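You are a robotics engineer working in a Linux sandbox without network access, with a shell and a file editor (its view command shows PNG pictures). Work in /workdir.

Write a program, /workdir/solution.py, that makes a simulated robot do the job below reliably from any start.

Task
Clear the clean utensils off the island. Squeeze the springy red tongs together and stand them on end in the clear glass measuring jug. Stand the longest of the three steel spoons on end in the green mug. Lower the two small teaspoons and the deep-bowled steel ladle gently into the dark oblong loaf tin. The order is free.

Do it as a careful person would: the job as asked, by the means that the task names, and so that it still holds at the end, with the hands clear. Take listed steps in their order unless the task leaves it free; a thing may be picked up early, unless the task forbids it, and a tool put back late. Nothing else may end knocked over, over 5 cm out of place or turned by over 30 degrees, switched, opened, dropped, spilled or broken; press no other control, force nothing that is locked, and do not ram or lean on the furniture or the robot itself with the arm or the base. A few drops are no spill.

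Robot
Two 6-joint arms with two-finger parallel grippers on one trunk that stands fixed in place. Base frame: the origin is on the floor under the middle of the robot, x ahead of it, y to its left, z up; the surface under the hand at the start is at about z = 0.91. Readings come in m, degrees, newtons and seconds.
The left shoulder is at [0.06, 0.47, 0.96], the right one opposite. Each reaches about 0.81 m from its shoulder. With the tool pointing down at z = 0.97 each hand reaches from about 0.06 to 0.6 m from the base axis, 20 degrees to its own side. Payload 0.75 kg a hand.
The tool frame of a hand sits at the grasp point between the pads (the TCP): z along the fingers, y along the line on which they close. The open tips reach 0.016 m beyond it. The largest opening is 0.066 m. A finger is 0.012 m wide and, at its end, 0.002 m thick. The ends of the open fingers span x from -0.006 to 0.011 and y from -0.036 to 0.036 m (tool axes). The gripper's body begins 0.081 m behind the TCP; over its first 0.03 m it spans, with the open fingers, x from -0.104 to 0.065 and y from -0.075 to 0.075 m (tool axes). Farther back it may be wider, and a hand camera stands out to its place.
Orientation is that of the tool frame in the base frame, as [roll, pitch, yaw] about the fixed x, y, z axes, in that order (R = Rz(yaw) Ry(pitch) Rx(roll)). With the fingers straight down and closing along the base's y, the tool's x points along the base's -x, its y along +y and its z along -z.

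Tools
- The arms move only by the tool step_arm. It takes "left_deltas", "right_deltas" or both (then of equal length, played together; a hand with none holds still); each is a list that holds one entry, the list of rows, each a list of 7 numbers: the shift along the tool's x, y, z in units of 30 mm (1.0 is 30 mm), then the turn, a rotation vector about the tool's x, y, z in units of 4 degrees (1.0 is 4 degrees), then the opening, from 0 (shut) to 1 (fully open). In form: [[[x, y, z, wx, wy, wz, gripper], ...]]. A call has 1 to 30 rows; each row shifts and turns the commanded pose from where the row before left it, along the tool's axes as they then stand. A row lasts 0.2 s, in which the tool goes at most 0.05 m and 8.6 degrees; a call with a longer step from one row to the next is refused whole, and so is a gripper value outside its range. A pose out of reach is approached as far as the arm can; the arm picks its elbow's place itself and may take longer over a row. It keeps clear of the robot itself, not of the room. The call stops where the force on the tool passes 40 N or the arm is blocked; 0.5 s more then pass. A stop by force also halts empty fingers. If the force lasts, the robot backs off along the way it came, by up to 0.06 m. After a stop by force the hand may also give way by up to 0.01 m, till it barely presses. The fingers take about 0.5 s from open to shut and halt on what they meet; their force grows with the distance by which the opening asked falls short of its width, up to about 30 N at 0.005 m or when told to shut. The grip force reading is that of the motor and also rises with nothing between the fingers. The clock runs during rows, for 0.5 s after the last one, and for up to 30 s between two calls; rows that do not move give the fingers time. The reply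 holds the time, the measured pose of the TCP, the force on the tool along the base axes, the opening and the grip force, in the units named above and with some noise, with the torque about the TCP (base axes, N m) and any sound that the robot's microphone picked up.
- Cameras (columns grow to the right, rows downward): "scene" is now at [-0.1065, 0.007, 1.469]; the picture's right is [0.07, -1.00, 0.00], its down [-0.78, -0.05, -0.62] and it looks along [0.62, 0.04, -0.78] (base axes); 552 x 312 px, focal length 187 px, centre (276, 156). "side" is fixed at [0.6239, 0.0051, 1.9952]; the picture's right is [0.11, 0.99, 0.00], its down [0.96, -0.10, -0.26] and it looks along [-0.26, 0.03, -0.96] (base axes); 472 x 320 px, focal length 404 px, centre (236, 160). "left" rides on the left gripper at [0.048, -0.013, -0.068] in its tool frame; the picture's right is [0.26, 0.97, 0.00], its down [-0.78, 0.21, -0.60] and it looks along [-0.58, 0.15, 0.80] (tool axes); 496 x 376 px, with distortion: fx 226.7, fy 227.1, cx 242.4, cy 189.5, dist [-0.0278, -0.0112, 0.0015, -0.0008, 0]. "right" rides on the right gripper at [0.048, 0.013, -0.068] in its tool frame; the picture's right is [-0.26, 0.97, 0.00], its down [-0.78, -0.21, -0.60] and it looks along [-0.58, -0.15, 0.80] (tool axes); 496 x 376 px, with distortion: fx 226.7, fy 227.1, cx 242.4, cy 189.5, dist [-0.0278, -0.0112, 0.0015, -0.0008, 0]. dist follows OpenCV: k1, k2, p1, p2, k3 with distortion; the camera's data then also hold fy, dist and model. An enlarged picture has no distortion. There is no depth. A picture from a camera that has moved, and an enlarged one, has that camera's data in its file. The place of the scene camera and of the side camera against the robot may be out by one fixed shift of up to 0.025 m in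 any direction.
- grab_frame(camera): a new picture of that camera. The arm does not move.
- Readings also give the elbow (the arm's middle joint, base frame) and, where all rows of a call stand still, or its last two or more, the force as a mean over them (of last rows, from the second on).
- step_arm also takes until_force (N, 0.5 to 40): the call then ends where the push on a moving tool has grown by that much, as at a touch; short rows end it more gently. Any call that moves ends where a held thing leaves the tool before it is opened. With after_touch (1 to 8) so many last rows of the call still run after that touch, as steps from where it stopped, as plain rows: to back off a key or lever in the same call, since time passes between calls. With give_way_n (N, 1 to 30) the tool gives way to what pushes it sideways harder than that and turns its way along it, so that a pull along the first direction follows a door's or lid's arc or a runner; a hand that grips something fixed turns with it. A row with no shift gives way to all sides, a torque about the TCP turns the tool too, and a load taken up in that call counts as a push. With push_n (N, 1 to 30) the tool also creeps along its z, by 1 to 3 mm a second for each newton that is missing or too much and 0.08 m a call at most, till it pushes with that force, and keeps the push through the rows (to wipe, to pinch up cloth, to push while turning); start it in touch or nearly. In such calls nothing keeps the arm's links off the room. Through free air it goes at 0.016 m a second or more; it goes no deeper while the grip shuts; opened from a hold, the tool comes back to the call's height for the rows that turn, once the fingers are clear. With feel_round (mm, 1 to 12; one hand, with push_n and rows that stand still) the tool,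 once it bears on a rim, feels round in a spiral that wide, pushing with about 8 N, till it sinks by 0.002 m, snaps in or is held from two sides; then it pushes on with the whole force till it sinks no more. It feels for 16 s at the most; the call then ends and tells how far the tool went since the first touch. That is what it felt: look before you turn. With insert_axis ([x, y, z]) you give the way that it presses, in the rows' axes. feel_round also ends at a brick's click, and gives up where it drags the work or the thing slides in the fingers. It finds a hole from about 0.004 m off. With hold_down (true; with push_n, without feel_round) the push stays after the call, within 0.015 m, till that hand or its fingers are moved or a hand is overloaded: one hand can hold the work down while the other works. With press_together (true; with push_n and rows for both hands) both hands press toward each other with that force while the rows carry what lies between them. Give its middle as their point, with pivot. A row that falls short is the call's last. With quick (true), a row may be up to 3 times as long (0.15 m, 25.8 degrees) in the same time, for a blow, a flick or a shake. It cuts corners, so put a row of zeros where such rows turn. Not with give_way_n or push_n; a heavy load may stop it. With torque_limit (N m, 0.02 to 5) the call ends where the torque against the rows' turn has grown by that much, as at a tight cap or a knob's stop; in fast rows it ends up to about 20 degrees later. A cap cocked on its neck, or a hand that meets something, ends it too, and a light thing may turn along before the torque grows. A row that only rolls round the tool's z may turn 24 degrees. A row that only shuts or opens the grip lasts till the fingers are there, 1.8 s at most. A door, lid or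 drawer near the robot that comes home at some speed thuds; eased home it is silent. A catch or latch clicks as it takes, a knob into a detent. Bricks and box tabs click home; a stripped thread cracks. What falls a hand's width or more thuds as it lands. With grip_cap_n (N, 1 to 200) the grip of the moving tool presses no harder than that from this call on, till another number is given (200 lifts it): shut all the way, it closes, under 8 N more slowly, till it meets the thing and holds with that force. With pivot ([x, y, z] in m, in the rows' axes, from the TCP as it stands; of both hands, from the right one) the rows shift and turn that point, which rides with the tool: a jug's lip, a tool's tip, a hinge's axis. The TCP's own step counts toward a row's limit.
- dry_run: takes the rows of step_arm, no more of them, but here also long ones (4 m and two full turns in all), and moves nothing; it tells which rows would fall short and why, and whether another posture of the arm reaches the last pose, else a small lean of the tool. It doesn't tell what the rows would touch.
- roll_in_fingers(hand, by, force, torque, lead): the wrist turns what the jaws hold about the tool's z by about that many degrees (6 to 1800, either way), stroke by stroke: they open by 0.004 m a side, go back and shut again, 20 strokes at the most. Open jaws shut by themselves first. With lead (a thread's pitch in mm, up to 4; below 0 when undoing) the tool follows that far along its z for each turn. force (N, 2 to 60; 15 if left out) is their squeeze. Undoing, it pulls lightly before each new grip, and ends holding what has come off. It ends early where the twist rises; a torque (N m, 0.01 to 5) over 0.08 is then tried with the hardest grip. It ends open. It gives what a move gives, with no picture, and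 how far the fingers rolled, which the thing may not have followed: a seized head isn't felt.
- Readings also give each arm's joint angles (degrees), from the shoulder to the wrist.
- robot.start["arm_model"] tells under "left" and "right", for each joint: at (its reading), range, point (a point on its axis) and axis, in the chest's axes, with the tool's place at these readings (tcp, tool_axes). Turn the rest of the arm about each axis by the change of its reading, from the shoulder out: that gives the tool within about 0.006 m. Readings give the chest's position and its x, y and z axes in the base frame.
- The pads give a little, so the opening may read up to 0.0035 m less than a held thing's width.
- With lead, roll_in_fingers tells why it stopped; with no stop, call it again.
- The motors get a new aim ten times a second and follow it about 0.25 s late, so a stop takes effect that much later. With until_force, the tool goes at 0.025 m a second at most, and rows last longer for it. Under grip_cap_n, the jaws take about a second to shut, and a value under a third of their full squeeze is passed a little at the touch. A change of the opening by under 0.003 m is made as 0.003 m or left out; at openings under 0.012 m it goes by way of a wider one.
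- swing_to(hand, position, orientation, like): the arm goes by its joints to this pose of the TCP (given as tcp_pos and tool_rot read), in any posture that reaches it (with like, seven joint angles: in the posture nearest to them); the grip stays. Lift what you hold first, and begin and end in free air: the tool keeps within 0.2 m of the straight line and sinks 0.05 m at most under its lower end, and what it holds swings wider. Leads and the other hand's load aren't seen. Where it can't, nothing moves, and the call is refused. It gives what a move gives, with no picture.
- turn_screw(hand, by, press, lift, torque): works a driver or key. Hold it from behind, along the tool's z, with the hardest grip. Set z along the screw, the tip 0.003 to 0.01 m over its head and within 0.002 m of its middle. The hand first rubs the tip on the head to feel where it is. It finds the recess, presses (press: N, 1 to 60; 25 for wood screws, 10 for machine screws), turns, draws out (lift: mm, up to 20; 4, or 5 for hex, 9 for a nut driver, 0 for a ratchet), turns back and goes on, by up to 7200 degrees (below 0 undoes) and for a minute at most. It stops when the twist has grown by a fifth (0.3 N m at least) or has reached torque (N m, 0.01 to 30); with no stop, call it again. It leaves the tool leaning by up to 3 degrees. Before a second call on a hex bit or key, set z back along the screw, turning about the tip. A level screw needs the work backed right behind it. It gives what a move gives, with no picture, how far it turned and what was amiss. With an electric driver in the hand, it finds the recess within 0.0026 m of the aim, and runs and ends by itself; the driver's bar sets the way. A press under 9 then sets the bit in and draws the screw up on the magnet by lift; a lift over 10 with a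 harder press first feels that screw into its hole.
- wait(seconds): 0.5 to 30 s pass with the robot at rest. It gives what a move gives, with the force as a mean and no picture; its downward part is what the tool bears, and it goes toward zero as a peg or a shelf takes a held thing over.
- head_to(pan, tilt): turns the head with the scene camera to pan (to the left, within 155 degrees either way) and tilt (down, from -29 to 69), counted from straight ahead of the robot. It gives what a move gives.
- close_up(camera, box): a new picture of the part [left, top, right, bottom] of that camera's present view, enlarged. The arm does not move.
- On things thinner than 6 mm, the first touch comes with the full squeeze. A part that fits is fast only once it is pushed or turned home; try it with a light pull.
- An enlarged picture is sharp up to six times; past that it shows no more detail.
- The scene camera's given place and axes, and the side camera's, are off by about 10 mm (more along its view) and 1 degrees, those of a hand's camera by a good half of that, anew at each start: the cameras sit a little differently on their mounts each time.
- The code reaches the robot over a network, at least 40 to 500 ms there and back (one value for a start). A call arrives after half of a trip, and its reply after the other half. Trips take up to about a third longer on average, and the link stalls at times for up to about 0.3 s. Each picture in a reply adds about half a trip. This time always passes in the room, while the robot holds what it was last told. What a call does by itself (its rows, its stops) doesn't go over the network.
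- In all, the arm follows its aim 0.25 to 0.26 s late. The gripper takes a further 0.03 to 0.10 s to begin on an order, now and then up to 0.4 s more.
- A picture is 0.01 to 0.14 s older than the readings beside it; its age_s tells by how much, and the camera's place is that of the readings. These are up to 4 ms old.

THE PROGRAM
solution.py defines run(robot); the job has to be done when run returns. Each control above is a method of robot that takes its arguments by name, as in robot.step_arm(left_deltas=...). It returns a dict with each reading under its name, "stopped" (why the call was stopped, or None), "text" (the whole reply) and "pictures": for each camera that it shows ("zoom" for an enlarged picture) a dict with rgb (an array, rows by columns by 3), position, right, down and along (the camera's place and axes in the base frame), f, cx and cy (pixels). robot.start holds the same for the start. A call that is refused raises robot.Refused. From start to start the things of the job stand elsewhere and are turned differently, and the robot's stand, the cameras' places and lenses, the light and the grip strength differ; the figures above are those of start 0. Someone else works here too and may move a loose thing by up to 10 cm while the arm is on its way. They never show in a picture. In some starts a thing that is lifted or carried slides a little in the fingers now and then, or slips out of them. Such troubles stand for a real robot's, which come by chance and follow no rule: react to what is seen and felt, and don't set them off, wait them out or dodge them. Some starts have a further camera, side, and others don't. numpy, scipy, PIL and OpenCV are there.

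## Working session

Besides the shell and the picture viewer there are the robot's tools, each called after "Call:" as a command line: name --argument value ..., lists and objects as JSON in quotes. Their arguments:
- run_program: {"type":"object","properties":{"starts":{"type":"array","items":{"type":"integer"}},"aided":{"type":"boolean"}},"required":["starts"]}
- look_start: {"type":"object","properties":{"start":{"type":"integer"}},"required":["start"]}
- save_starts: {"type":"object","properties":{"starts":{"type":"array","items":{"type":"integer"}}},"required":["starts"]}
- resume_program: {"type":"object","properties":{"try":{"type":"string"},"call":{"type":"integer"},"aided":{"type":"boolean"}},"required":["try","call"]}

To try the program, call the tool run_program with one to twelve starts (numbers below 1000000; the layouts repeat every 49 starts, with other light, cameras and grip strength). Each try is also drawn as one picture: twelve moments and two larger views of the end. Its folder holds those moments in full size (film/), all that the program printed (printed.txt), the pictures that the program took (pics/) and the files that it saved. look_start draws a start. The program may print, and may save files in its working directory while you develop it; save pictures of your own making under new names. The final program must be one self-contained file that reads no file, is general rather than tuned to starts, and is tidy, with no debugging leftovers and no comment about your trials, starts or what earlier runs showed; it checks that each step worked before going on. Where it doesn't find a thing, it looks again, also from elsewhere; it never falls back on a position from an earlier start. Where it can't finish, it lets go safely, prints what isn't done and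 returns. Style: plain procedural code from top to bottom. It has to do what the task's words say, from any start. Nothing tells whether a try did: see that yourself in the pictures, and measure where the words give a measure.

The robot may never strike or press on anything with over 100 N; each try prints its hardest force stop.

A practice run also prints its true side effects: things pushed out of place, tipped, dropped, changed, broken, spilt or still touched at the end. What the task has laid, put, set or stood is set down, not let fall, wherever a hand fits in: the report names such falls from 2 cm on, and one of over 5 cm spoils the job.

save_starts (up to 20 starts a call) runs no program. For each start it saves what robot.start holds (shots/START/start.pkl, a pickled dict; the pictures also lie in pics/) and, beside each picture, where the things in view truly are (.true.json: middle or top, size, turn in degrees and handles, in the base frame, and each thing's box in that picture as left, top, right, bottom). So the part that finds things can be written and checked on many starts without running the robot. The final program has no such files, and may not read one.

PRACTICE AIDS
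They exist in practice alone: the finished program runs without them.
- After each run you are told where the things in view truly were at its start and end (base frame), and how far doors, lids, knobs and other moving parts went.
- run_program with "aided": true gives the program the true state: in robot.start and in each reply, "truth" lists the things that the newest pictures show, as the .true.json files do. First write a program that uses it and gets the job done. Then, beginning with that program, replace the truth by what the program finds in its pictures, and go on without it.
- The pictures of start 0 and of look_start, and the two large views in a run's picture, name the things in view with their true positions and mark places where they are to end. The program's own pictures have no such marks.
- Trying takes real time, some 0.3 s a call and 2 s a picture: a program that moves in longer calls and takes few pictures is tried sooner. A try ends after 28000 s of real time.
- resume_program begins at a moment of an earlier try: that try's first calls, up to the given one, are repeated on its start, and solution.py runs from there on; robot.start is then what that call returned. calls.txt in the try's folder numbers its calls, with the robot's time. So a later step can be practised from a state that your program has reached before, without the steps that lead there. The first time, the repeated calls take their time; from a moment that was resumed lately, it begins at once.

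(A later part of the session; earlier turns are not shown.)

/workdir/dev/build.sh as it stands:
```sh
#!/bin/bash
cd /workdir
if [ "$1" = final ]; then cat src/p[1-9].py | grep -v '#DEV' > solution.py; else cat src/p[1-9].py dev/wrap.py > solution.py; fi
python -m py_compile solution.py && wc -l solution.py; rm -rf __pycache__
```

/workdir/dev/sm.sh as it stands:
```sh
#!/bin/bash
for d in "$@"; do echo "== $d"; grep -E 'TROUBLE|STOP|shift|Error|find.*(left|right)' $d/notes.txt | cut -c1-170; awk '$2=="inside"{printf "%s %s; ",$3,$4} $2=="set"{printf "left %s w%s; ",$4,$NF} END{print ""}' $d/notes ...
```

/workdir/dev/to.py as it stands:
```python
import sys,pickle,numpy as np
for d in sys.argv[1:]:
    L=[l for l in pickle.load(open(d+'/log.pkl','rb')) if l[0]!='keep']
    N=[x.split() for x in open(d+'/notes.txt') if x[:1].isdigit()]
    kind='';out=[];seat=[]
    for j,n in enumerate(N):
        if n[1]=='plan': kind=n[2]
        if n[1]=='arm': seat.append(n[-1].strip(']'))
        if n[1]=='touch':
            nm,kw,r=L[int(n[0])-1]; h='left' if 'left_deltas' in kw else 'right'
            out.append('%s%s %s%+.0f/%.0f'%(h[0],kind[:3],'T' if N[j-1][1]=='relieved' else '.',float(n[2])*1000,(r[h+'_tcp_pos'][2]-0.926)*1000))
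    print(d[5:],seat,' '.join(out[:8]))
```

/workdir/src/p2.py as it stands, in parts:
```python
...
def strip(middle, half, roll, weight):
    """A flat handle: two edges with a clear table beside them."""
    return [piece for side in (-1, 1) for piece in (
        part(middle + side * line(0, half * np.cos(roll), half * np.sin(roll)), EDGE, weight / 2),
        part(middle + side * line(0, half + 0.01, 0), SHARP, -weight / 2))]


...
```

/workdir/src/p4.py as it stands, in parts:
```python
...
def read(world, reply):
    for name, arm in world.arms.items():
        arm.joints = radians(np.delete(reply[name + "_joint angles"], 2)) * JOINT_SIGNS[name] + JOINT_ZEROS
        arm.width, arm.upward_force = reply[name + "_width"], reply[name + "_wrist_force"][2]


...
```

```bash
cd /workdir && export OMP_NUM_THREADS=1; grep -v -E 'there|way' runs/019_start84/notes.txt | head -50 | cut -c1-170; dev/build.sh
```

```text
8 find teaspoon None [(0.54), (0.54), (0.28)] [(0.54)] (array([0.596, 0.268, 0.91 ]), 0)
8 plan teaspoon 3.6 1.0 ('left', 0, (-0.001), array([12.,  2., -1.]))
13 sidestep [0. 0. 0.] 0.0 0.0 0.035 0.035
15 look 0.01 teaspoon 0.44 0 [-0.0021 -0.0013  0.    ]
17 look 0.004 teaspoon 0.46 0 [-0.0034 -0.002   0.    ]
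18 down [-0.0021  0.0016 -0.0023]
19 down [ 0.002  -0.001   0.0019]
20 lower 0.0057 0.005 6.6 0.032
21 lower 0.0057 0.0058 6.1 0.032
22 lower 0.0057 0.0047 9.0 0.0318
23 lower 0.0019 -0.0 9.1 0.0318
24 lower 0.002 0.0004 12.1 0.0315
25 relieved 0.0035 11.9
25 touch 0.0009 [ 0.0038 -0.0007 -0.0009]
26 shut 0.0047 [-0.0002 -0.0014  0.0005]
26 sidestep [0. 0. 0.] 0.0 0.0 0.035 0.035
29 held teaspoon 0 0.0047 1.16 0.97 [-6.  1.  0.  1. -0.]
29 placing 2.5 [ 0.005  0.016  0.017  0.122 -0.005]
32 held teaspoon 0 0.0045 1.06 0.97 [ 1. -2.  0.  2.  0.]
33 in [ 0.0037 -0.001   0.0023] -8.2 0.0045
34 in [-0.0024  0.0009 -0.0023] -4.6 0.0045
35 in [ 0.003  -0.0024  0.0049] -3.6 0.0045
36 lower 0.0057 0.0078 5.7 0.0053
37 lower 0.0057 0.0052 7.4 0.0053
38 lower 0.0057 0.005 3.0 0.0053
39 lower 0.0057 0.0015 15.9 0.0053
40 relieved 0.0042 5.0
40 set down 0.0076 [ 0.0029 -0.0025  0.0016] 0.0053
44 inside teaspoon 0.49 [-0.026 -0.004 -0.327  0.225  0.094]
48 plan ladle 0.3 0.0 ('right', 1, (-0.012), array([0., 0., 0.]))
53 sidestep [0. 0. 0.] 0.0 0.0 0.035 0.035
55 look 0.01 ladle 0.7 0 [ 0.0016 -0.0015  0.    ]
57 look 0.004 ladle 0.63 0 [-0.0002 -0.0003  0.    ]
58 down [-0.0001  0.0002  0.0001]
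59 down [ 0.0007 -0.0012 -0.0005]
60 lower 0.0057 0.0059 6.1 0.038
61 lower 0.0057 0.0058 6.0 0.038
62 lower 0.0035 0.0018 10.6 0.038
63 lower 0.0017 -0.0 15.3 0.0382
64 relieved 0.0034 9.6
64 touch 0.001 [ 0.0014 -0.0021 -0.001 ]
65 shut 0.0127 [-0.0008  0.0002 -0.    ]
65 sidestep [0. 0. 0.] 0.0 0.0 0.035 0.035
68 held ladle 0 0.0127 1.22 1.19 [ 1.  1.  1. -1.  1.]
68 placing 0.4 [0. 0. 0. 0. 0.]
71 held ladle 0 0.0125 1.04 0.99 [-2.  0.  1.  1.  1.]
72 in [-0.0024  0.0004 -0.0011] -8.2 0.0125
73 in [0.0023 0.0006 0.0012] 6.4 0.0125
74 in [-0.0007  0.0014  0.0007] 6.0 0.0125
75 lower 0.0057 0.0032 17.5 0.013
1484 solution.py
```

View /workdir/runs/019_start84/film.png

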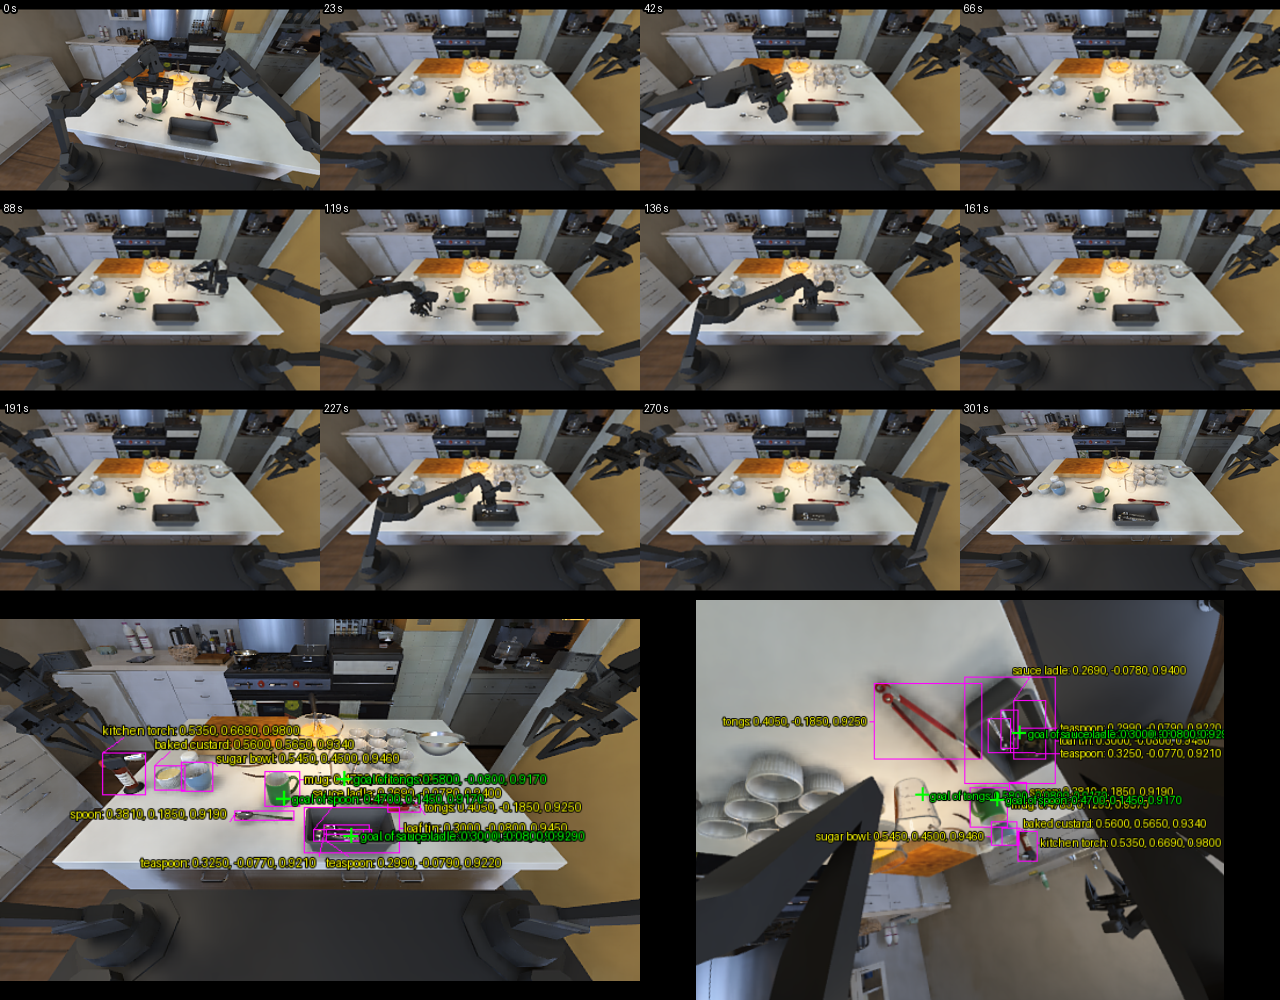

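```bash
cd /workdir && grep -A3 -B3 STOP runs/019_start84/notes.txt runs/016_start84/notes.txt | cut -c1-200
```

```text
runs/016_start84/notes.txt-63 lower 0.0054 0.0003 25.9 0.033
runs/016_start84/notes.txt-64 relieved 0.0051 11.5
runs/016_start84/notes.txt-64 touch 0.0044 [-0.0004 -0.0002  0.0034]
runs/016_start84/notes.txt:65 STOP stopped in row 1 (left hand): the force on the tool passed its limit at 40 N (the readings are from after the stop); the commanded pose is now the measured one
runs/016_start84/notes.txt-66 shut 0.005 [-0.0034 -0.0003 -0.0004]
runs/016_start84/notes.txt-66 sidestep [0. 0. 0.] 0.0 0.0 0.035 0.035
runs/016_start84/notes.txt-69 held teaspoon 0 0.005 1.05 0.94 [ 2.  0. -1. -1.  0.]
--
runs/016_start84/notes.txt-102 touch -0.0002 [ 0.0022  0.0009 -0.0013]
runs/016_start84/notes.txt-103 shut 0.0055 [-0.0003  0.0015 -0.002 ]
runs/016_start84/notes.txt-103 sidestep [0. 0. 0.] 0.0 0.0 0.0135 0.0135
runs/016_start84/notes.txt:104 STOP stopped in row 8 (left hand): the held thing left the tool; the commanded pose is now the measured one
runs/016_start84/notes.txt-104 TROUBLE the left arm was stopped in row 8 (left hand): the held thing left the tool; the commanded pose is now the measured one
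runs/016_start84/notes.txt-105 way None [0 0] 0 0.0
runs/016_start84/notes.txt-106 way None [0 0] 0 0.0
```

Call:
run_program --starts '[87,91,93,94,95,96]' --aided true

```text
start 87: the program ran to its end; ended at 374 s after 231 calls; force stops 0; side effects: none; picture: runs/020_start87/film.png
truly, at the start (base frame, m): tongs middle [0.455, -0.235, 0.925], turned 90.0 degrees; spoon middle [0.449, 0.19, 0.919], turned 93.0 degrees; mug top [0.666, 0.064, 0.917], turned 173.0 degrees; teaspoon middle [0.558, 0.224, 0.917], turned 144.0 degrees; loaf tin middle [0.325, -0.102, 0.945], turned -88.0 degrees; teaspoon middle [0.313, 0.228, 0.917], turned -76.0 degrees; sauce ladle middle [0.553, -0.3, 0.94], turned -97.0 degrees; torch gas knob middle [0.575, 0.645, 1.058], turned to 0.0 degrees (shut 0.0, open 90.0); torch igniter middle [0.564, 0.674, 1.03], slid to -0.0 (shut 0.0, open 0.005); kitchen torch middle [0.585, 0.619, 0.98], turned -70.0 degrees; sugar bowl middle [0.595, 0.4, 0.946], turned -90.0 degrees; baked custard middle [0.61, 0.515, 0.934], turned -60.0 degrees; measuring jug middle [0.63, -0.107, 0.969], turned -90.0 degrees
truly, at the end (base frame, m): tongs middle [0.674, -0.136, 1.049], turned -173.0 degrees; measuring jug top [0.63, -0.13, 0.917], turned -90.0 degrees; spoon middle [0.682, 0.041, 0.993], turned 122.0 degrees; mug top [0.665, 0.062, 0.917], turned 174.0 degrees; teaspoon middle [0.337, -0.095, 0.921], turned 92.0 degrees; loaf tin middle [0.325, -0.102, 0.945], turned -88.0 degrees; teaspoon middle [0.307, -0.099, 0.924], turned -81.0 degrees; sauce ladle middle [0.321, -0.097, 0.945], turned -82.0 degrees; torch gas knob middle [0.575, 0.645, 1.058], turned to 0.0 degrees (shut 0.0, open 90.0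); sugar bowl middle [0.595, 0.4, 0.946], turned -90.0 degrees; torch igniter middle [0.564, 0.674, 1.03], slid to -0.0 (shut 0.0, open 0.005); kitchen torch middle [0.585, 0.619, 0.98], turned -70.0 degrees; baked custard middle [0.61, 0.515, 0.934], turned -60.0 degrees
truly, parts that move: torch gas knob turns from 0 (shut) to 90 (open) degrees: 0 at the start, 0 to 0 on the way, 0 at the end; torch igniter slides from 0 (shut) to 5 (open) mm: -0 at the start, -0 to -0 on the way, -0 at the end; kitchen timer dial turns from 0 (shut) to 355 (open) degrees: 0 at the start, 0 to 0 on the way, 0 at the end

start 91: the program ran to its end; ended at 601 s after 306 calls; force stops 0; side effects: none; picture: runs/020_start91/film.png
truly, at the start (base frame, m): tongs middle [0.455, -0.235, 0.925], turned 90.0 degrees; measuring jug top [0.574, -0.076, 0.917], turned -88.0 degrees; spoon middle [0.409, 0.143, 0.919], turned 83.0 degrees; mug top [0.7, 0.082, 0.917], turned -65.0 degrees; teaspoon middle [0.569, 0.221, 0.917], turned 120.0 degrees; loaf tin middle [0.325, -0.131, 0.945], turned -92.0 degrees; teaspoon middle [0.309, 0.211, 0.917], turned 65.0 degrees; sauce ladle middle [0.582, -0.277, 0.94], turned 109.0 degrees; torch gas knob middle [0.575, 0.645, 1.058], turned to 0.0 degrees (shut 0.0, open 90.0); torch igniter middle [0.564, 0.675, 1.03], slid to -0.0 (shut 0.0, open 0.005); kitchen torch middle [0.584, 0.619, 0.98], turned -70.0 degrees; sugar bowl middle [0.595, 0.4, 0.946], turned -90.0 degrees; measuring jug middle [0.573, -0.053, 0.969], turned -88.0 degrees; baked custard middle [0.61, 0.515, 0.934], turned -60.0 degrees
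truly, at the end (base frame, m): tongs middle [0.618, -0.068, 1.049], turned -155.0 degrees; measuring jug top [0.574, -0.076, 0.917], turned -87.0 degrees; spoon middle [0.686, 0.105, 0.993], turned -69.0 degrees; mug top [0.7, 0.082, 0.917], turned -65.0 degrees; teaspoon middle [0.298, -0.116, 0.921], turned 91.0 degrees; loaf tin middle [0.328, -0.13, 0.945], turned -91.0 degrees; teaspoon middle [0.342, -0.122, 0.921], turned -78.0 degrees; sauce ladle middle [0.34, -0.133, 0.938], turned 86.0 degrees; torch gas knob middle [0.575, 0.645, 1.058], turned to 0.0 degrees (shut 0.0, open 90.0); sugar bowl middle [0.595, 0.4, 0.946], turned -90.0 degrees; kitchen torch middle [0.584, 0.619, 0.98], turned -70.0 degrees; baked custard middle [0.61, 0.515, 0.934], turned -60.0 degrees
truly, parts that move: torch gas knob turns from 0 (shut) to 90 (open) degrees: 0 at the start, 0 to 0 on the way, 0 at the end; torch igniter slides from 0 (shut) to 5 (open) mm: -0 at the start, -0 to -0 on the way, -0 at the end; kitchen timer dial turns from 0 (shut) to 355 (open) degrees: 0 at the start, 0 to 0 on the way, 0 at the end
Setback: the teaspoon is not where it was.
Setback: the left arm was stopped in row 6 (left hand): the held thing left the tool; the commanded pose is now the measured one.
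Setback: the left arm was stopped in row 5 (left hand): the held thing left the tool; the commanded pose is now the measured one.

start 93: the program ran to its end; ended at 432 s after 242 calls; force stops 0; side effects: none; picture: runs/020_start93/film.png
truly, at the start (base frame, m): tongs middle [0.405, -0.185, 0.925], turned 90.0 degrees; measuring jug top [0.589, -0.01, 0.917], turned -171.0 degrees; spoon middle [0.4, 0.119, 0.919], turned -91.0 degrees; mug top [0.64, 0.128, 0.917], turned 89.0 degrees; teaspoon middle [0.502, 0.279, 0.917], turned 116.0 degrees; loaf tin middle [0.3, -0.08, 0.945], turned -90.0 degrees; teaspoon middle [0.285, 0.261, 0.917], turned 76.0 degrees; sauce ladle middle [0.507, -0.277, 0.94], turned 113.0 degrees; measuring jug middle [0.612, -0.007, 0.969], turned -171.0 degrees; split vanilla pod middle [0.605, 0.229, 0.912], turned -98.0 degrees; mug middle [0.64, 0.146, 0.957], turned 89.0 degrees
truly, at the end (base frame, m): tongs middle [0.633, -0.004, 1.049], turned -158.0 degrees; measuring jug top [0.589, -0.01, 0.917], turned -171.0 degrees; spoon middle [0.666, 0.13, 0.993], turned -179.0 degrees; mug top [0.64, 0.128, 0.917], turned 90.0 degrees; teaspoon middle [0.321, -0.073, 0.921], turned 90.0 degrees; loaf tin middle [0.3, -0.082, 0.945], turned -90.0 degrees; teaspoon middle [0.278, -0.078, 0.921], turned -89.0 degrees; sauce ladle middle [0.297, -0.08, 0.944], turned 92.0 degrees; sugar bowl middle [0.545, 0.45, 0.946], turned -90.0 degrees; baked custard middle [0.56, 0.565, 0.934], turned -60.0 degrees; kitchen torch middle [0.535, 0.669, 0.98], turned -70.0 degrees
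truly, parts that move: torch gas knob turns from 0 (shut) to 90 (open) degrees: 0 at the start, 0 to 0 on the way, 0 at the end; torch igniter slides from 0 (shut) to 5 (open) mm: -0 at the start, -0 to -0 on the way, -0 at the end; kitchen timer dial turns from 0 (shut) to 355 (open) degrees: 0 at the start, 0 to 0 on the way, 0 at the end

start 94: the program ran to its end; ended at 429 s after 225 calls; force stops 0; side effects: none; picture: runs/020_start94/film.png
truly, at the start (base frame, m): tongs middle [0.424, 0.073, 0.925], turned 96.0 degrees; measuring jug top [0.58, 0.12, 0.917], turned -90.0 degrees; spoon middle [0.39, 0.33, 0.919], turned -90.0 degrees; mug top [0.589, 0.313, 0.917], turned 115.0 degrees; teaspoon middle [0.462, 0.347, 0.917], turned -97.0 degrees; loaf tin middle [0.3, 0.12, 0.945], turned -90.0 degrees; teaspoon middle [0.308, 0.349, 0.917], turned -83.0 degrees; sauce ladle middle [0.542, -0.051, 0.94], turned 78.0 degrees; mug middle [0.582, 0.329, 0.957], turned 115.0 degrees; measuring jug middle [0.58, 0.143, 0.969], turned -90.0 degrees
truly, at the end (base frame, m): tongs middle [0.599, 0.08, 1.049], turned 129.0 degrees; measuring jug top [0.58, 0.12, 0.917], turned -90.0 degrees; spoon middle [0.617, 0.307, 0.993], turned 179.0 degrees; mug top [0.589, 0.313, 0.917], turned 115.0 degrees; teaspoon middle [0.282, 0.125, 0.921], turned -92.0 degrees; loaf tin middle [0.301, 0.119, 0.945], turned -90.0 degrees; teaspoon middle [0.321, 0.122, 0.921], turned -92.0 degrees; sauce ladle middle [0.307, 0.121, 0.941], turned 86.0 degrees; mug middle [0.582, 0.329, 0.957], turned 115.0 degrees; sugar bowl middle [0.545, 0.65, 0.946], turned -90.0 degrees; split vanilla pod middle [0.605, 0.429, 0.912], turned -98.0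 degrees
truly, parts that move: kitchen timer dial turns from 0 (shut) to 355 (open) degrees: 0 at the start, 0 to 0 on the way, 0 at the end

start 95: the program ran to its end; ended at 406 s after 232 calls; force stops 0; side effects: none; picture: runs/020_start95/film.png
truly, at the start (base frame, m): tongs middle [0.444, -0.184, 0.925], turned 91.0 degrees; measuring jug top [0.581, 0.059, 0.917], turned 94.0 degrees; spoon middle [0.455, 0.116, 0.919], turned 89.0 degrees; mug top [0.564, 0.222, 0.917], turned -91.0 degrees; teaspoon middle [0.483, 0.378, 0.917], turned -11.0 degrees; loaf tin middle [0.329, -0.108, 0.945], turned -86.0 degrees; teaspoon middle [0.328, 0.28, 0.917], turned -102.0 degrees; sauce ladle middle [0.566, -0.204, 0.94], turned 90.0 degrees; mug middle [0.564, 0.204, 0.957], turned -91.0 degrees; measuring jug middle [0.583, 0.036, 0.969], turned 94.0 degrees
truly, at the end (base frame, m): tongs middle [0.625, 0.068, 1.049], turned -154.0 degrees; measuring jug top [0.581, 0.059, 0.917], turned 94.0 degrees; spoon middle [0.579, 0.206, 0.993], turned 140.0 degrees; mug top [0.56, 0.224, 0.917], turned -89.0 degrees; teaspoon middle [0.315, -0.11, 0.921], turned -86.0 degrees; loaf tin middle [0.328, -0.109, 0.945], turned -86.0 degrees; teaspoon middle [0.346, -0.101, 0.921], turned -82.0 degrees; sauce ladle middle [0.336, -0.107, 0.942], turned 97.0 degrees; sugar bowl middle [0.595, 0.5, 0.946], turned -90.0 degrees; torch gas knob middle [0.575, 0.745, 1.058], turned to 0.0 degrees (shut 0.0, open 90.0); mug middle [0.56, 0.206, 0.957], turned -89.0 degrees; baked custard middle [0.61, 0.615, 0.934], turned -60.0 degrees
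truly, parts that move: torch gas knob turns from 0 (shut) to 90 (open) degrees: 0 at the start, 0 to 0 on the way, 0 at the end; kitchen timer dial turns from 0 (shut) to 355 (open) degrees: 0 at the start, 0 to 0 on the way, 0 at the end

start 96: the program ran to its end; ended at 416 s after 227 calls; force stops 0; side effects: none; picture: runs/020_start96/film.png
truly, at the start (base frame, m): tongs middle [0.455, -0.135, 0.925], turned 90.0 degrees; measuring jug top [0.63, -0.03, 0.917], turned -90.0 degrees; spoon middle [0.44, 0.18, 0.919], turned -90.0 degrees; mug top [0.576, 0.178, 0.917], turned -76.0 degrees; teaspoon middle [0.517, 0.352, 0.917], turned 102.0 degrees; loaf tin middle [0.323, -0.079, 0.945], turned -89.0 degrees; teaspoon middle [0.321, 0.268, 0.917], turned -42.0 degrees; sauce ladle middle [0.575, -0.202, 0.94], turned 80.0 degrees; mug middle [0.58, 0.161, 0.957], turned -76.0 degrees; measuring jug middle [0.63, -0.007, 0.969], turned -90.0 degrees; split vanilla pod middle [0.655, 0.279, 0.912], turned -98.0 degrees
truly, at the end (base frame, m): tongs middle [0.655, -0.049, 1.054], turned 156.0 degrees; measuring jug top [0.63, -0.03, 0.917], turned -90.0 degrees; spoon middle [0.602, 0.167, 0.994], turned 170.0 degrees; mug top [0.576, 0.178, 0.917], turned -76.0 degrees; teaspoon middle [0.343, -0.081, 0.921], turned -87.0 degrees; loaf tin middle [0.325, -0.08, 0.945], turned -89.0 degrees; teaspoon middle [0.308, -0.069, 0.921], turned -88.0 degrees; sauce ladle middle [0.326, -0.082, 0.944], turned 91.0 degrees; sugar bowl middle [0.595, 0.5, 0.946], turned -90.0 degrees
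truly, parts that move: torch gas knob turns from 0 (shut) to 90 (open) degrees: 0 at the start, 0 to 0 on the way, 0 at the end; kitchen timer dial turns from 0 (shut) to 355 (open) degrees: 0 at the start, 0 to 0 on the way, 0 at the end
```

```bash
cd /workdir && export OMP_NUM_THREADS=1; dev/sm.sh runs/020_* | cut -c1-200; python dev/au.py runs/020_*; python dev/to.py runs/020_*; grep -E 'find|plan|placing|held|look|cpu' runs/020_start91/notes.txt | cut -c1-150 | sed -n 9,80p
```

```text
== runs/020_start87
left 0.0055 w0.0053; teaspoon 0.54; left 0.0025 w0.0056; teaspoon 0.77; left 0.0187 w0.0123; ladle 0.57; left 0.005 w0.0084; spoon 0.42; left 0.0157 w0.0112; tongs 0.93; 
== runs/020_start91
57 TROUBLE the teaspoon is not where it was
80 STOP stopped in row 6 (left hand): the held thing left the tool; the commanded pose is now the measured one
80 TROUBLE the left arm was stopped in row 6 (left hand): the held thing left the tool; the commanded pose is now the measured one
219 STOP stopped in row 5 (left hand): the held thing left the tool; the commanded pose is now the measured one
219 TROUBLE the left arm was stopped in row 5 (left hand): the held thing left the tool; the commanded pose is now the measured one
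left 0.0071 w0.0024; teaspoon 0.85; left 0.0096 w0.0051; teaspoon 0.86; left 0.0059 w0.0109; ladle 0.68; left 0.0098 w0.002; spoon 0.5; left 0.0109 w0.0116; tongs 0.88; 
== runs/020_start93
left 0.0034 w0.006; teaspoon 0.57; left 0.0021 w0.006; teaspoon 0.35; left 0.0063 w0.013; ladle 0.58; left -0.0016 w0.0091; spoon 0.58; left 0.0099 w0.012; tongs 0.48; 
== runs/020_start94
left 0.0105 w0.0058; teaspoon 0.78; left 0.009 w0.0058; teaspoon 0.76; left 0.013 w0.0137; ladle 0.65; left -0.0007 w0.009; spoon 0.66; left 0.0141 w0.0117; tongs 0.9; 
== runs/020_start95
left 0.0051 w0.0063; teaspoon 0.87; left 0.0058 w0.0059; teaspoon 0.5; left 0.0185 w0.0133; ladle 0.69; left 0.0001 w0.0085; spoon 0.48; left 0.0009 w0.0111; tongs 0.52; 
== runs/020_start96
left 0.0125 w0.006; teaspoon 0.58; left 0.0082 w0.0066; teaspoon 0.56; left 0.0199 w0.0126; ladle 0.57; left -0.0033 w0.009; spoon 0.61; left 0.0071 w0.0117; tongs 0.94; 
020_start87 | falls tea 1 tea 0 lad 11 spo 13 ton 4 | 
020_start91 | falls tea 3 tea 1 lad 7 spo 18 ton 4 | 
020_start93 | falls tea 0 tea 1 lad 0 spo 6 ton 4 | loaf tin 4mm@87(teaspoon:set)
020_start94 | falls tea 1 tea 1 lad 9 spo 7 ton 3 | 
020_start95 | falls tea 1 tea 0 lad 12 spo 4 ton 4 | mug 4mm@190(spoon:set)
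020_start96 | falls tea 0 tea 0 lad 9 spo 5 ton 0 | 
020_start87 ['-0.0173', '-0.0095'] ltea .+0/3 ltea T+3/-0 rlad T+4/-1 lspo .+1/2 rton .-2/2
020_start91 ['0.0007', '-0.0197'] ltea .+1/-2 ltea T+2/2 ltea T+1/-2 rlad .-1/1 lspo T+3/4 lspo T+2/1 rton .-1/7
020_start93 ['0.0083', '-0.0086'] ltea T+5/1 ltea T+4/1 rlad T+1/0 lspo T+3/-1 rton .-0/7
020_start94 ['0.0067', '-0.0101'] ltea T+4/0 ltea T+3/0 rlad .-0/-1 lspo T+3/1 lton .-1/2
020_start95 ['-0.0025', '-0.0328'] ltea T+4/-4 ltea T+5/2 rlad .+1/4 lspo T+2/2 rton .-0/11
020_start96 ['0.0017', '-0.0081'] ltea .+1/-0 ltea .+0/1 rlad T+2/3 lspo T+1/0 rton .-2/3
48 plan teaspoon 6.1 2.6 ('left', 0, (-0.021), array([-18.,  -2.,  -0.]))
55 look 0.01 teaspoon 0.69 0 [ 0.0001 -0.0027  0.    ]
57 look 0.004 teaspoon 0.0 0 [-0.0101  0.0274  0.    ]
63 find teaspoon None [(0.66), (0.65), (0.56), (0.55)] [(0.71)] (array([0.357, 0.164, 0.91 ]), 0)
63 plan teaspoon 7.4 2.7 ('left', 1, (0.004), array([21., -2., -0.]))
70 look 0.01 teaspoon 0.75 0 [-0.0034  0.0024  0.    ]
72 look 0.004 teaspoon 0.71 0 [-0.0001 -0.0039  0.    ]
80 STOP stopped in row 6 (left hand): the held thing left the tool; the commanded pose is now the measured one
80 TROUBLE the left arm was stopped in row 6 (left hand): the held thing left the tool; the commanded pose is now the measured one
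87 find teaspoon None [(0.52), (0.51), (0.47), (0.46)] [(0.51)] (array([0.582, 0.216, 0.91 ]), 0)
87 plan teaspoon 5.6 1.7 ('left', 0, (-0.017), array([-17.,  -5.,   1.]))
94 look 0.01 teaspoon 0.75 0 [-0.0012 -0.0026  0.    ]
96 look 0.004 teaspoon 0.72 0 [ 0.0024 -0.0027  0.    ]
106 held teaspoon 0 0.0054 0.92 0.64 [ 6. -1. -1. -2. -1.]
106 placing 3.6 [ 0.009 -0.017  0.013 -0.104  3.173]
110 held teaspoon -1.45 0.0017 0.78 0.54 [-8.  1.  6. 18. -6.]
110 held teaspoon 1.45 0.0017 0.88 0.61 [-8.  4.  2. -2.  0.]
126 plan teaspoon 9.1 3.3 ('left', 1, (0.001), array([21.,  0., -0.]))
133 look 0.01 teaspoon 0.73 0 [-0.0038  0.0035  0.    ]
135 look 0.004 teaspoon 0.62 0 [-0.0004  0.0005  0.    ]
147 held teaspoon 0 0.0048 1.2 1.03 [-4. -1. -1.  2.  0.]
147 placing 5.1 [ 0.017  0.013  0.05   0.014 -0.018]
150 held teaspoon 0 0.0044 0.86 0.63 [ 4.  3. -1. -1.  2.]
166 plan ladle 0.5 0.1 ('right', 1, (-0.015), array([ 1., -1.,  0.]))
173 look 0.01 ladle 0.74 0 [-0.0083  0.0028  0.    ]
175 look 0.004 ladle 0.73 0 [0.0019 0.0027 0.    ]
184 held ladle 0 0.0119 0.83 0.77 [-2. -5. -0.  1.  1.]
184 placing 0.5 [ 0.    -0.001 -0.001  0.023  0.002]
187 held ladle 0 0.0119 1.02 0.91 [-4.  2.  3.  0. -0.]
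202 plan spoon 18.0 3.2 ('left', 0, (-0.034), array([16.,  8.,  1.]))
209 look 0.01 spoon 0.73 0 [ 0.0014 -0.0041  0.    ]
211 look 0.004 spoon 0.75 0 [-0.0009 -0.0011  0.    ]
219 STOP stopped in row 5 (left hand): the held thing left the tool; the commanded pose is now the measured one
219 TROUBLE the left arm was stopped in row 5 (left hand): the held thing left the tool; the commanded pose is now the measured one
226 find spoon None [(0.68), (0.68), (0.66), (0.65)] [(0.71)] (array([0.418, 0.148, 0.91 ]), 0)
226 plan spoon 18.1 1.0 ('left', 0, (-0.028), array([10., -4.,  2.]))
233 look 0.01 spoon 0.73 0 [ 0.0012 -0.0046  0.    ]
235 look 0.004 spoon 0.88 0 [0.0009 0.0005 0.    ]
245 held spoon -1.45 0.0014 0.82 0.61 [  6.  -2.  -2.  -6. -11.]
245 held spoon 1.45 0.0014 1.17 0.76 [ 6. -2. -4. -6. -0.]
245 placing 24.3 [-0.765  0.057  0.02 ]
248 held spoon -1.45 0.0014 0.86 0.41 [-1.  1.  3. -9. -0.]
248 held spoon 1.45 0.0014 1.1 0.36 [ -7.   0.   3. -12.   0.]
248 placing 19.1 [-0.839 -0.236 -0.001]
251 held spoon -1.45 0.0014 1.02 0.72 [  1.  -1.   1.   6. -12.]
251 held spoon 1.45 0.0014 1.31 0.73 [-1.  0.  1.  6. -0.]
267 plan tongs 1.4 0.3 ('right', 1, (-0.02), array([-1.,  1., -1.]))
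274 look 0.01 tongs 0.69 0 [-0.0035 -0.0008  0.    ]
276 look 0.004 tongs 0.65 0 [-0.0002  0.0066  0.    ]
284 held tongs 0 0.0116 1.15 1.12 [ 0.  1. -2. -0. -0.]
284 placing 1.0 [0.327 0.255 0.   ]
287 held tongs 0 0.0116 0.94 0.49 [-7.  1.  1. 11.  0.]
287 placing 1.8 [0.432 0.187 0.003]
290 held tongs 0 0.0116 1.01 0.99 [ 0.  1.  1. -0. -0.]
307 cpu 139.301484645
```

```bash
cd /workdir && export OMP_NUM_THREADS=1; cat > dev/lint.py <<'E'
import ast,sys,re
src=open('/tmp/final.py').read(); tree=ast.parse(src)
for i,l in enumerate(src.split('\n')):
    if len(l)>120: print('LONG',i+1,len(l),l.strip()[:70])
    if l!=l.rstrip(): print('TRAIL',i+1)
loads={n.id for n in ast.walk(tree) if isinstance(n,ast.Name) and isinstance(n.ctx,ast.Load)}
for n in tree.body:
    if isinstance(n,ast.FunctionDef):
        if n.name not in loads and n.name!='run': print('UNUSED def',n.name)
        ld={m.id for m in ast.walk(n) if isinstance(m,ast.Name) and isinstance(m.ctx,ast.Load)}
        st={m.id for m in ast.walk(n) if isinstance(m,ast.Name) and isinstance(m.ctx,ast.Store)}|{a.arg for m in ast.walk(n) if isinstance(m,ast.arguments) for a in m.args}
        u=st-ld-{'_'}
        if u: print('unused in',n.name,u)
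        tops={m.name for m in tree.body if isinstance(m,ast.FunctionDef)}
        if st&tops: print('shadow in',n.name,st&tops)
    elif isinstance(n,ast.Assign):
        for m in ast.walk(n):
            if isinstance(m,ast.Name) and isinstance(m.ctx,ast.Store) and m.id not in loads: print('UNUSED',m.id)
    elif isinstance(n,(ast.Import,ast.ImportFrom)):
        for a in n.names:
            if (a.asname or a.name) not in loads: print('UNUSED import',a.name)
print('no doc:',[n.name for n in tree.body if isinstance(n,ast.FunctionDef) and not ast.get_docstring(n)])
import builtins
defined={m.id for m in ast.walk(tree) if isinstance(m,ast.Name) and isinstance(m.ctx,ast.Store)}|{m.name for m in ast.walk(tree) if isinstance(m,(ast.FunctionDef,ast.ClassDef,ast.ExceptHandler))}|{a.arg for m in ast.walk(tree) if isinstance(m,ast.arguments) for a in m.args+([m.vararg] if m.vararg else [])+([m.kwarg] if m.kwarg else [])}|{(a.asname or a.name) for m in tree.body if isinstance(m,(ast.Import,ast.ImportFrom)) for a in m.names}
print('undefined',loads-defined-set(dir(builtins)))
E
cat src/p[1-9].py | grep -v '#DEV' > /tmp/final.py; python dev/lint.py; wc /tmp/final.py
```

```text
LONG 575 121 reply = world.robot.step_arm(grip_cap_n=arm.squeeze, **{arm.name + "_d
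LONG 765 122 gap, undersides = gaps(arm, joints, cloud, np.array([[np.vstack([finge
LONG 801 123 cost += (((rows - [hold.along, 0, 0, 0]) / [hold.leeway, radians(16), 
LONG 895 122 clutter, in_sight = np.sum([match(without_things(view, world.things), 
LONG 1032 124 if any(norm(place_of(guess.pose - fit.pose)) < 0.015 and guess.pose[:3
LONG 1051 122 guesses = [fit_lying(view, guess, 0.006, 0.025) for view in world.firs
LONG 1115 128 for x, y, *_ in world.last_seen[:-3:-1] + [(0.5, -0.3), (0.5, 0.3), (0
shadow in chain {'lift'}
shadow in joints_for {'lift'}
shadow in fit_lying {'rise'}
shadow in straight {'shift'}
shadow in is_there {'shift'}
shadow in look_again {'shift'}
no doc: ['place_of', 'lifted', 'over', 'between', 'altered', 'shoulder', 'part', 'line', 'arc', 'spoon_model', 'oblong', 'tin_model', 'mug_model', 'jug_model', 'new_thing', 'model_of', 'body_points', 'handle_of', 'given_camera', 'pixels_of', 'outline', 'without_things', 'is_calibrated', 'read', 'move_straight', 'rise', 'set_opening', 'held_model', 'body_balls', 'pick_cost', 'place_cost', 'arms_reaching', 'hand_camera', 'without_fingers', 'without_arm', 'retaken', 'of_kind', 'missing', 'forget', 'take_sighting', 'calibrate_arm', 'look_again', 'check_grip', 'let_go', 'put_away', 'clear_hands', 'set_up', 'run']
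undefined set()
 1426  8902 71745 /tmp/final.py
```

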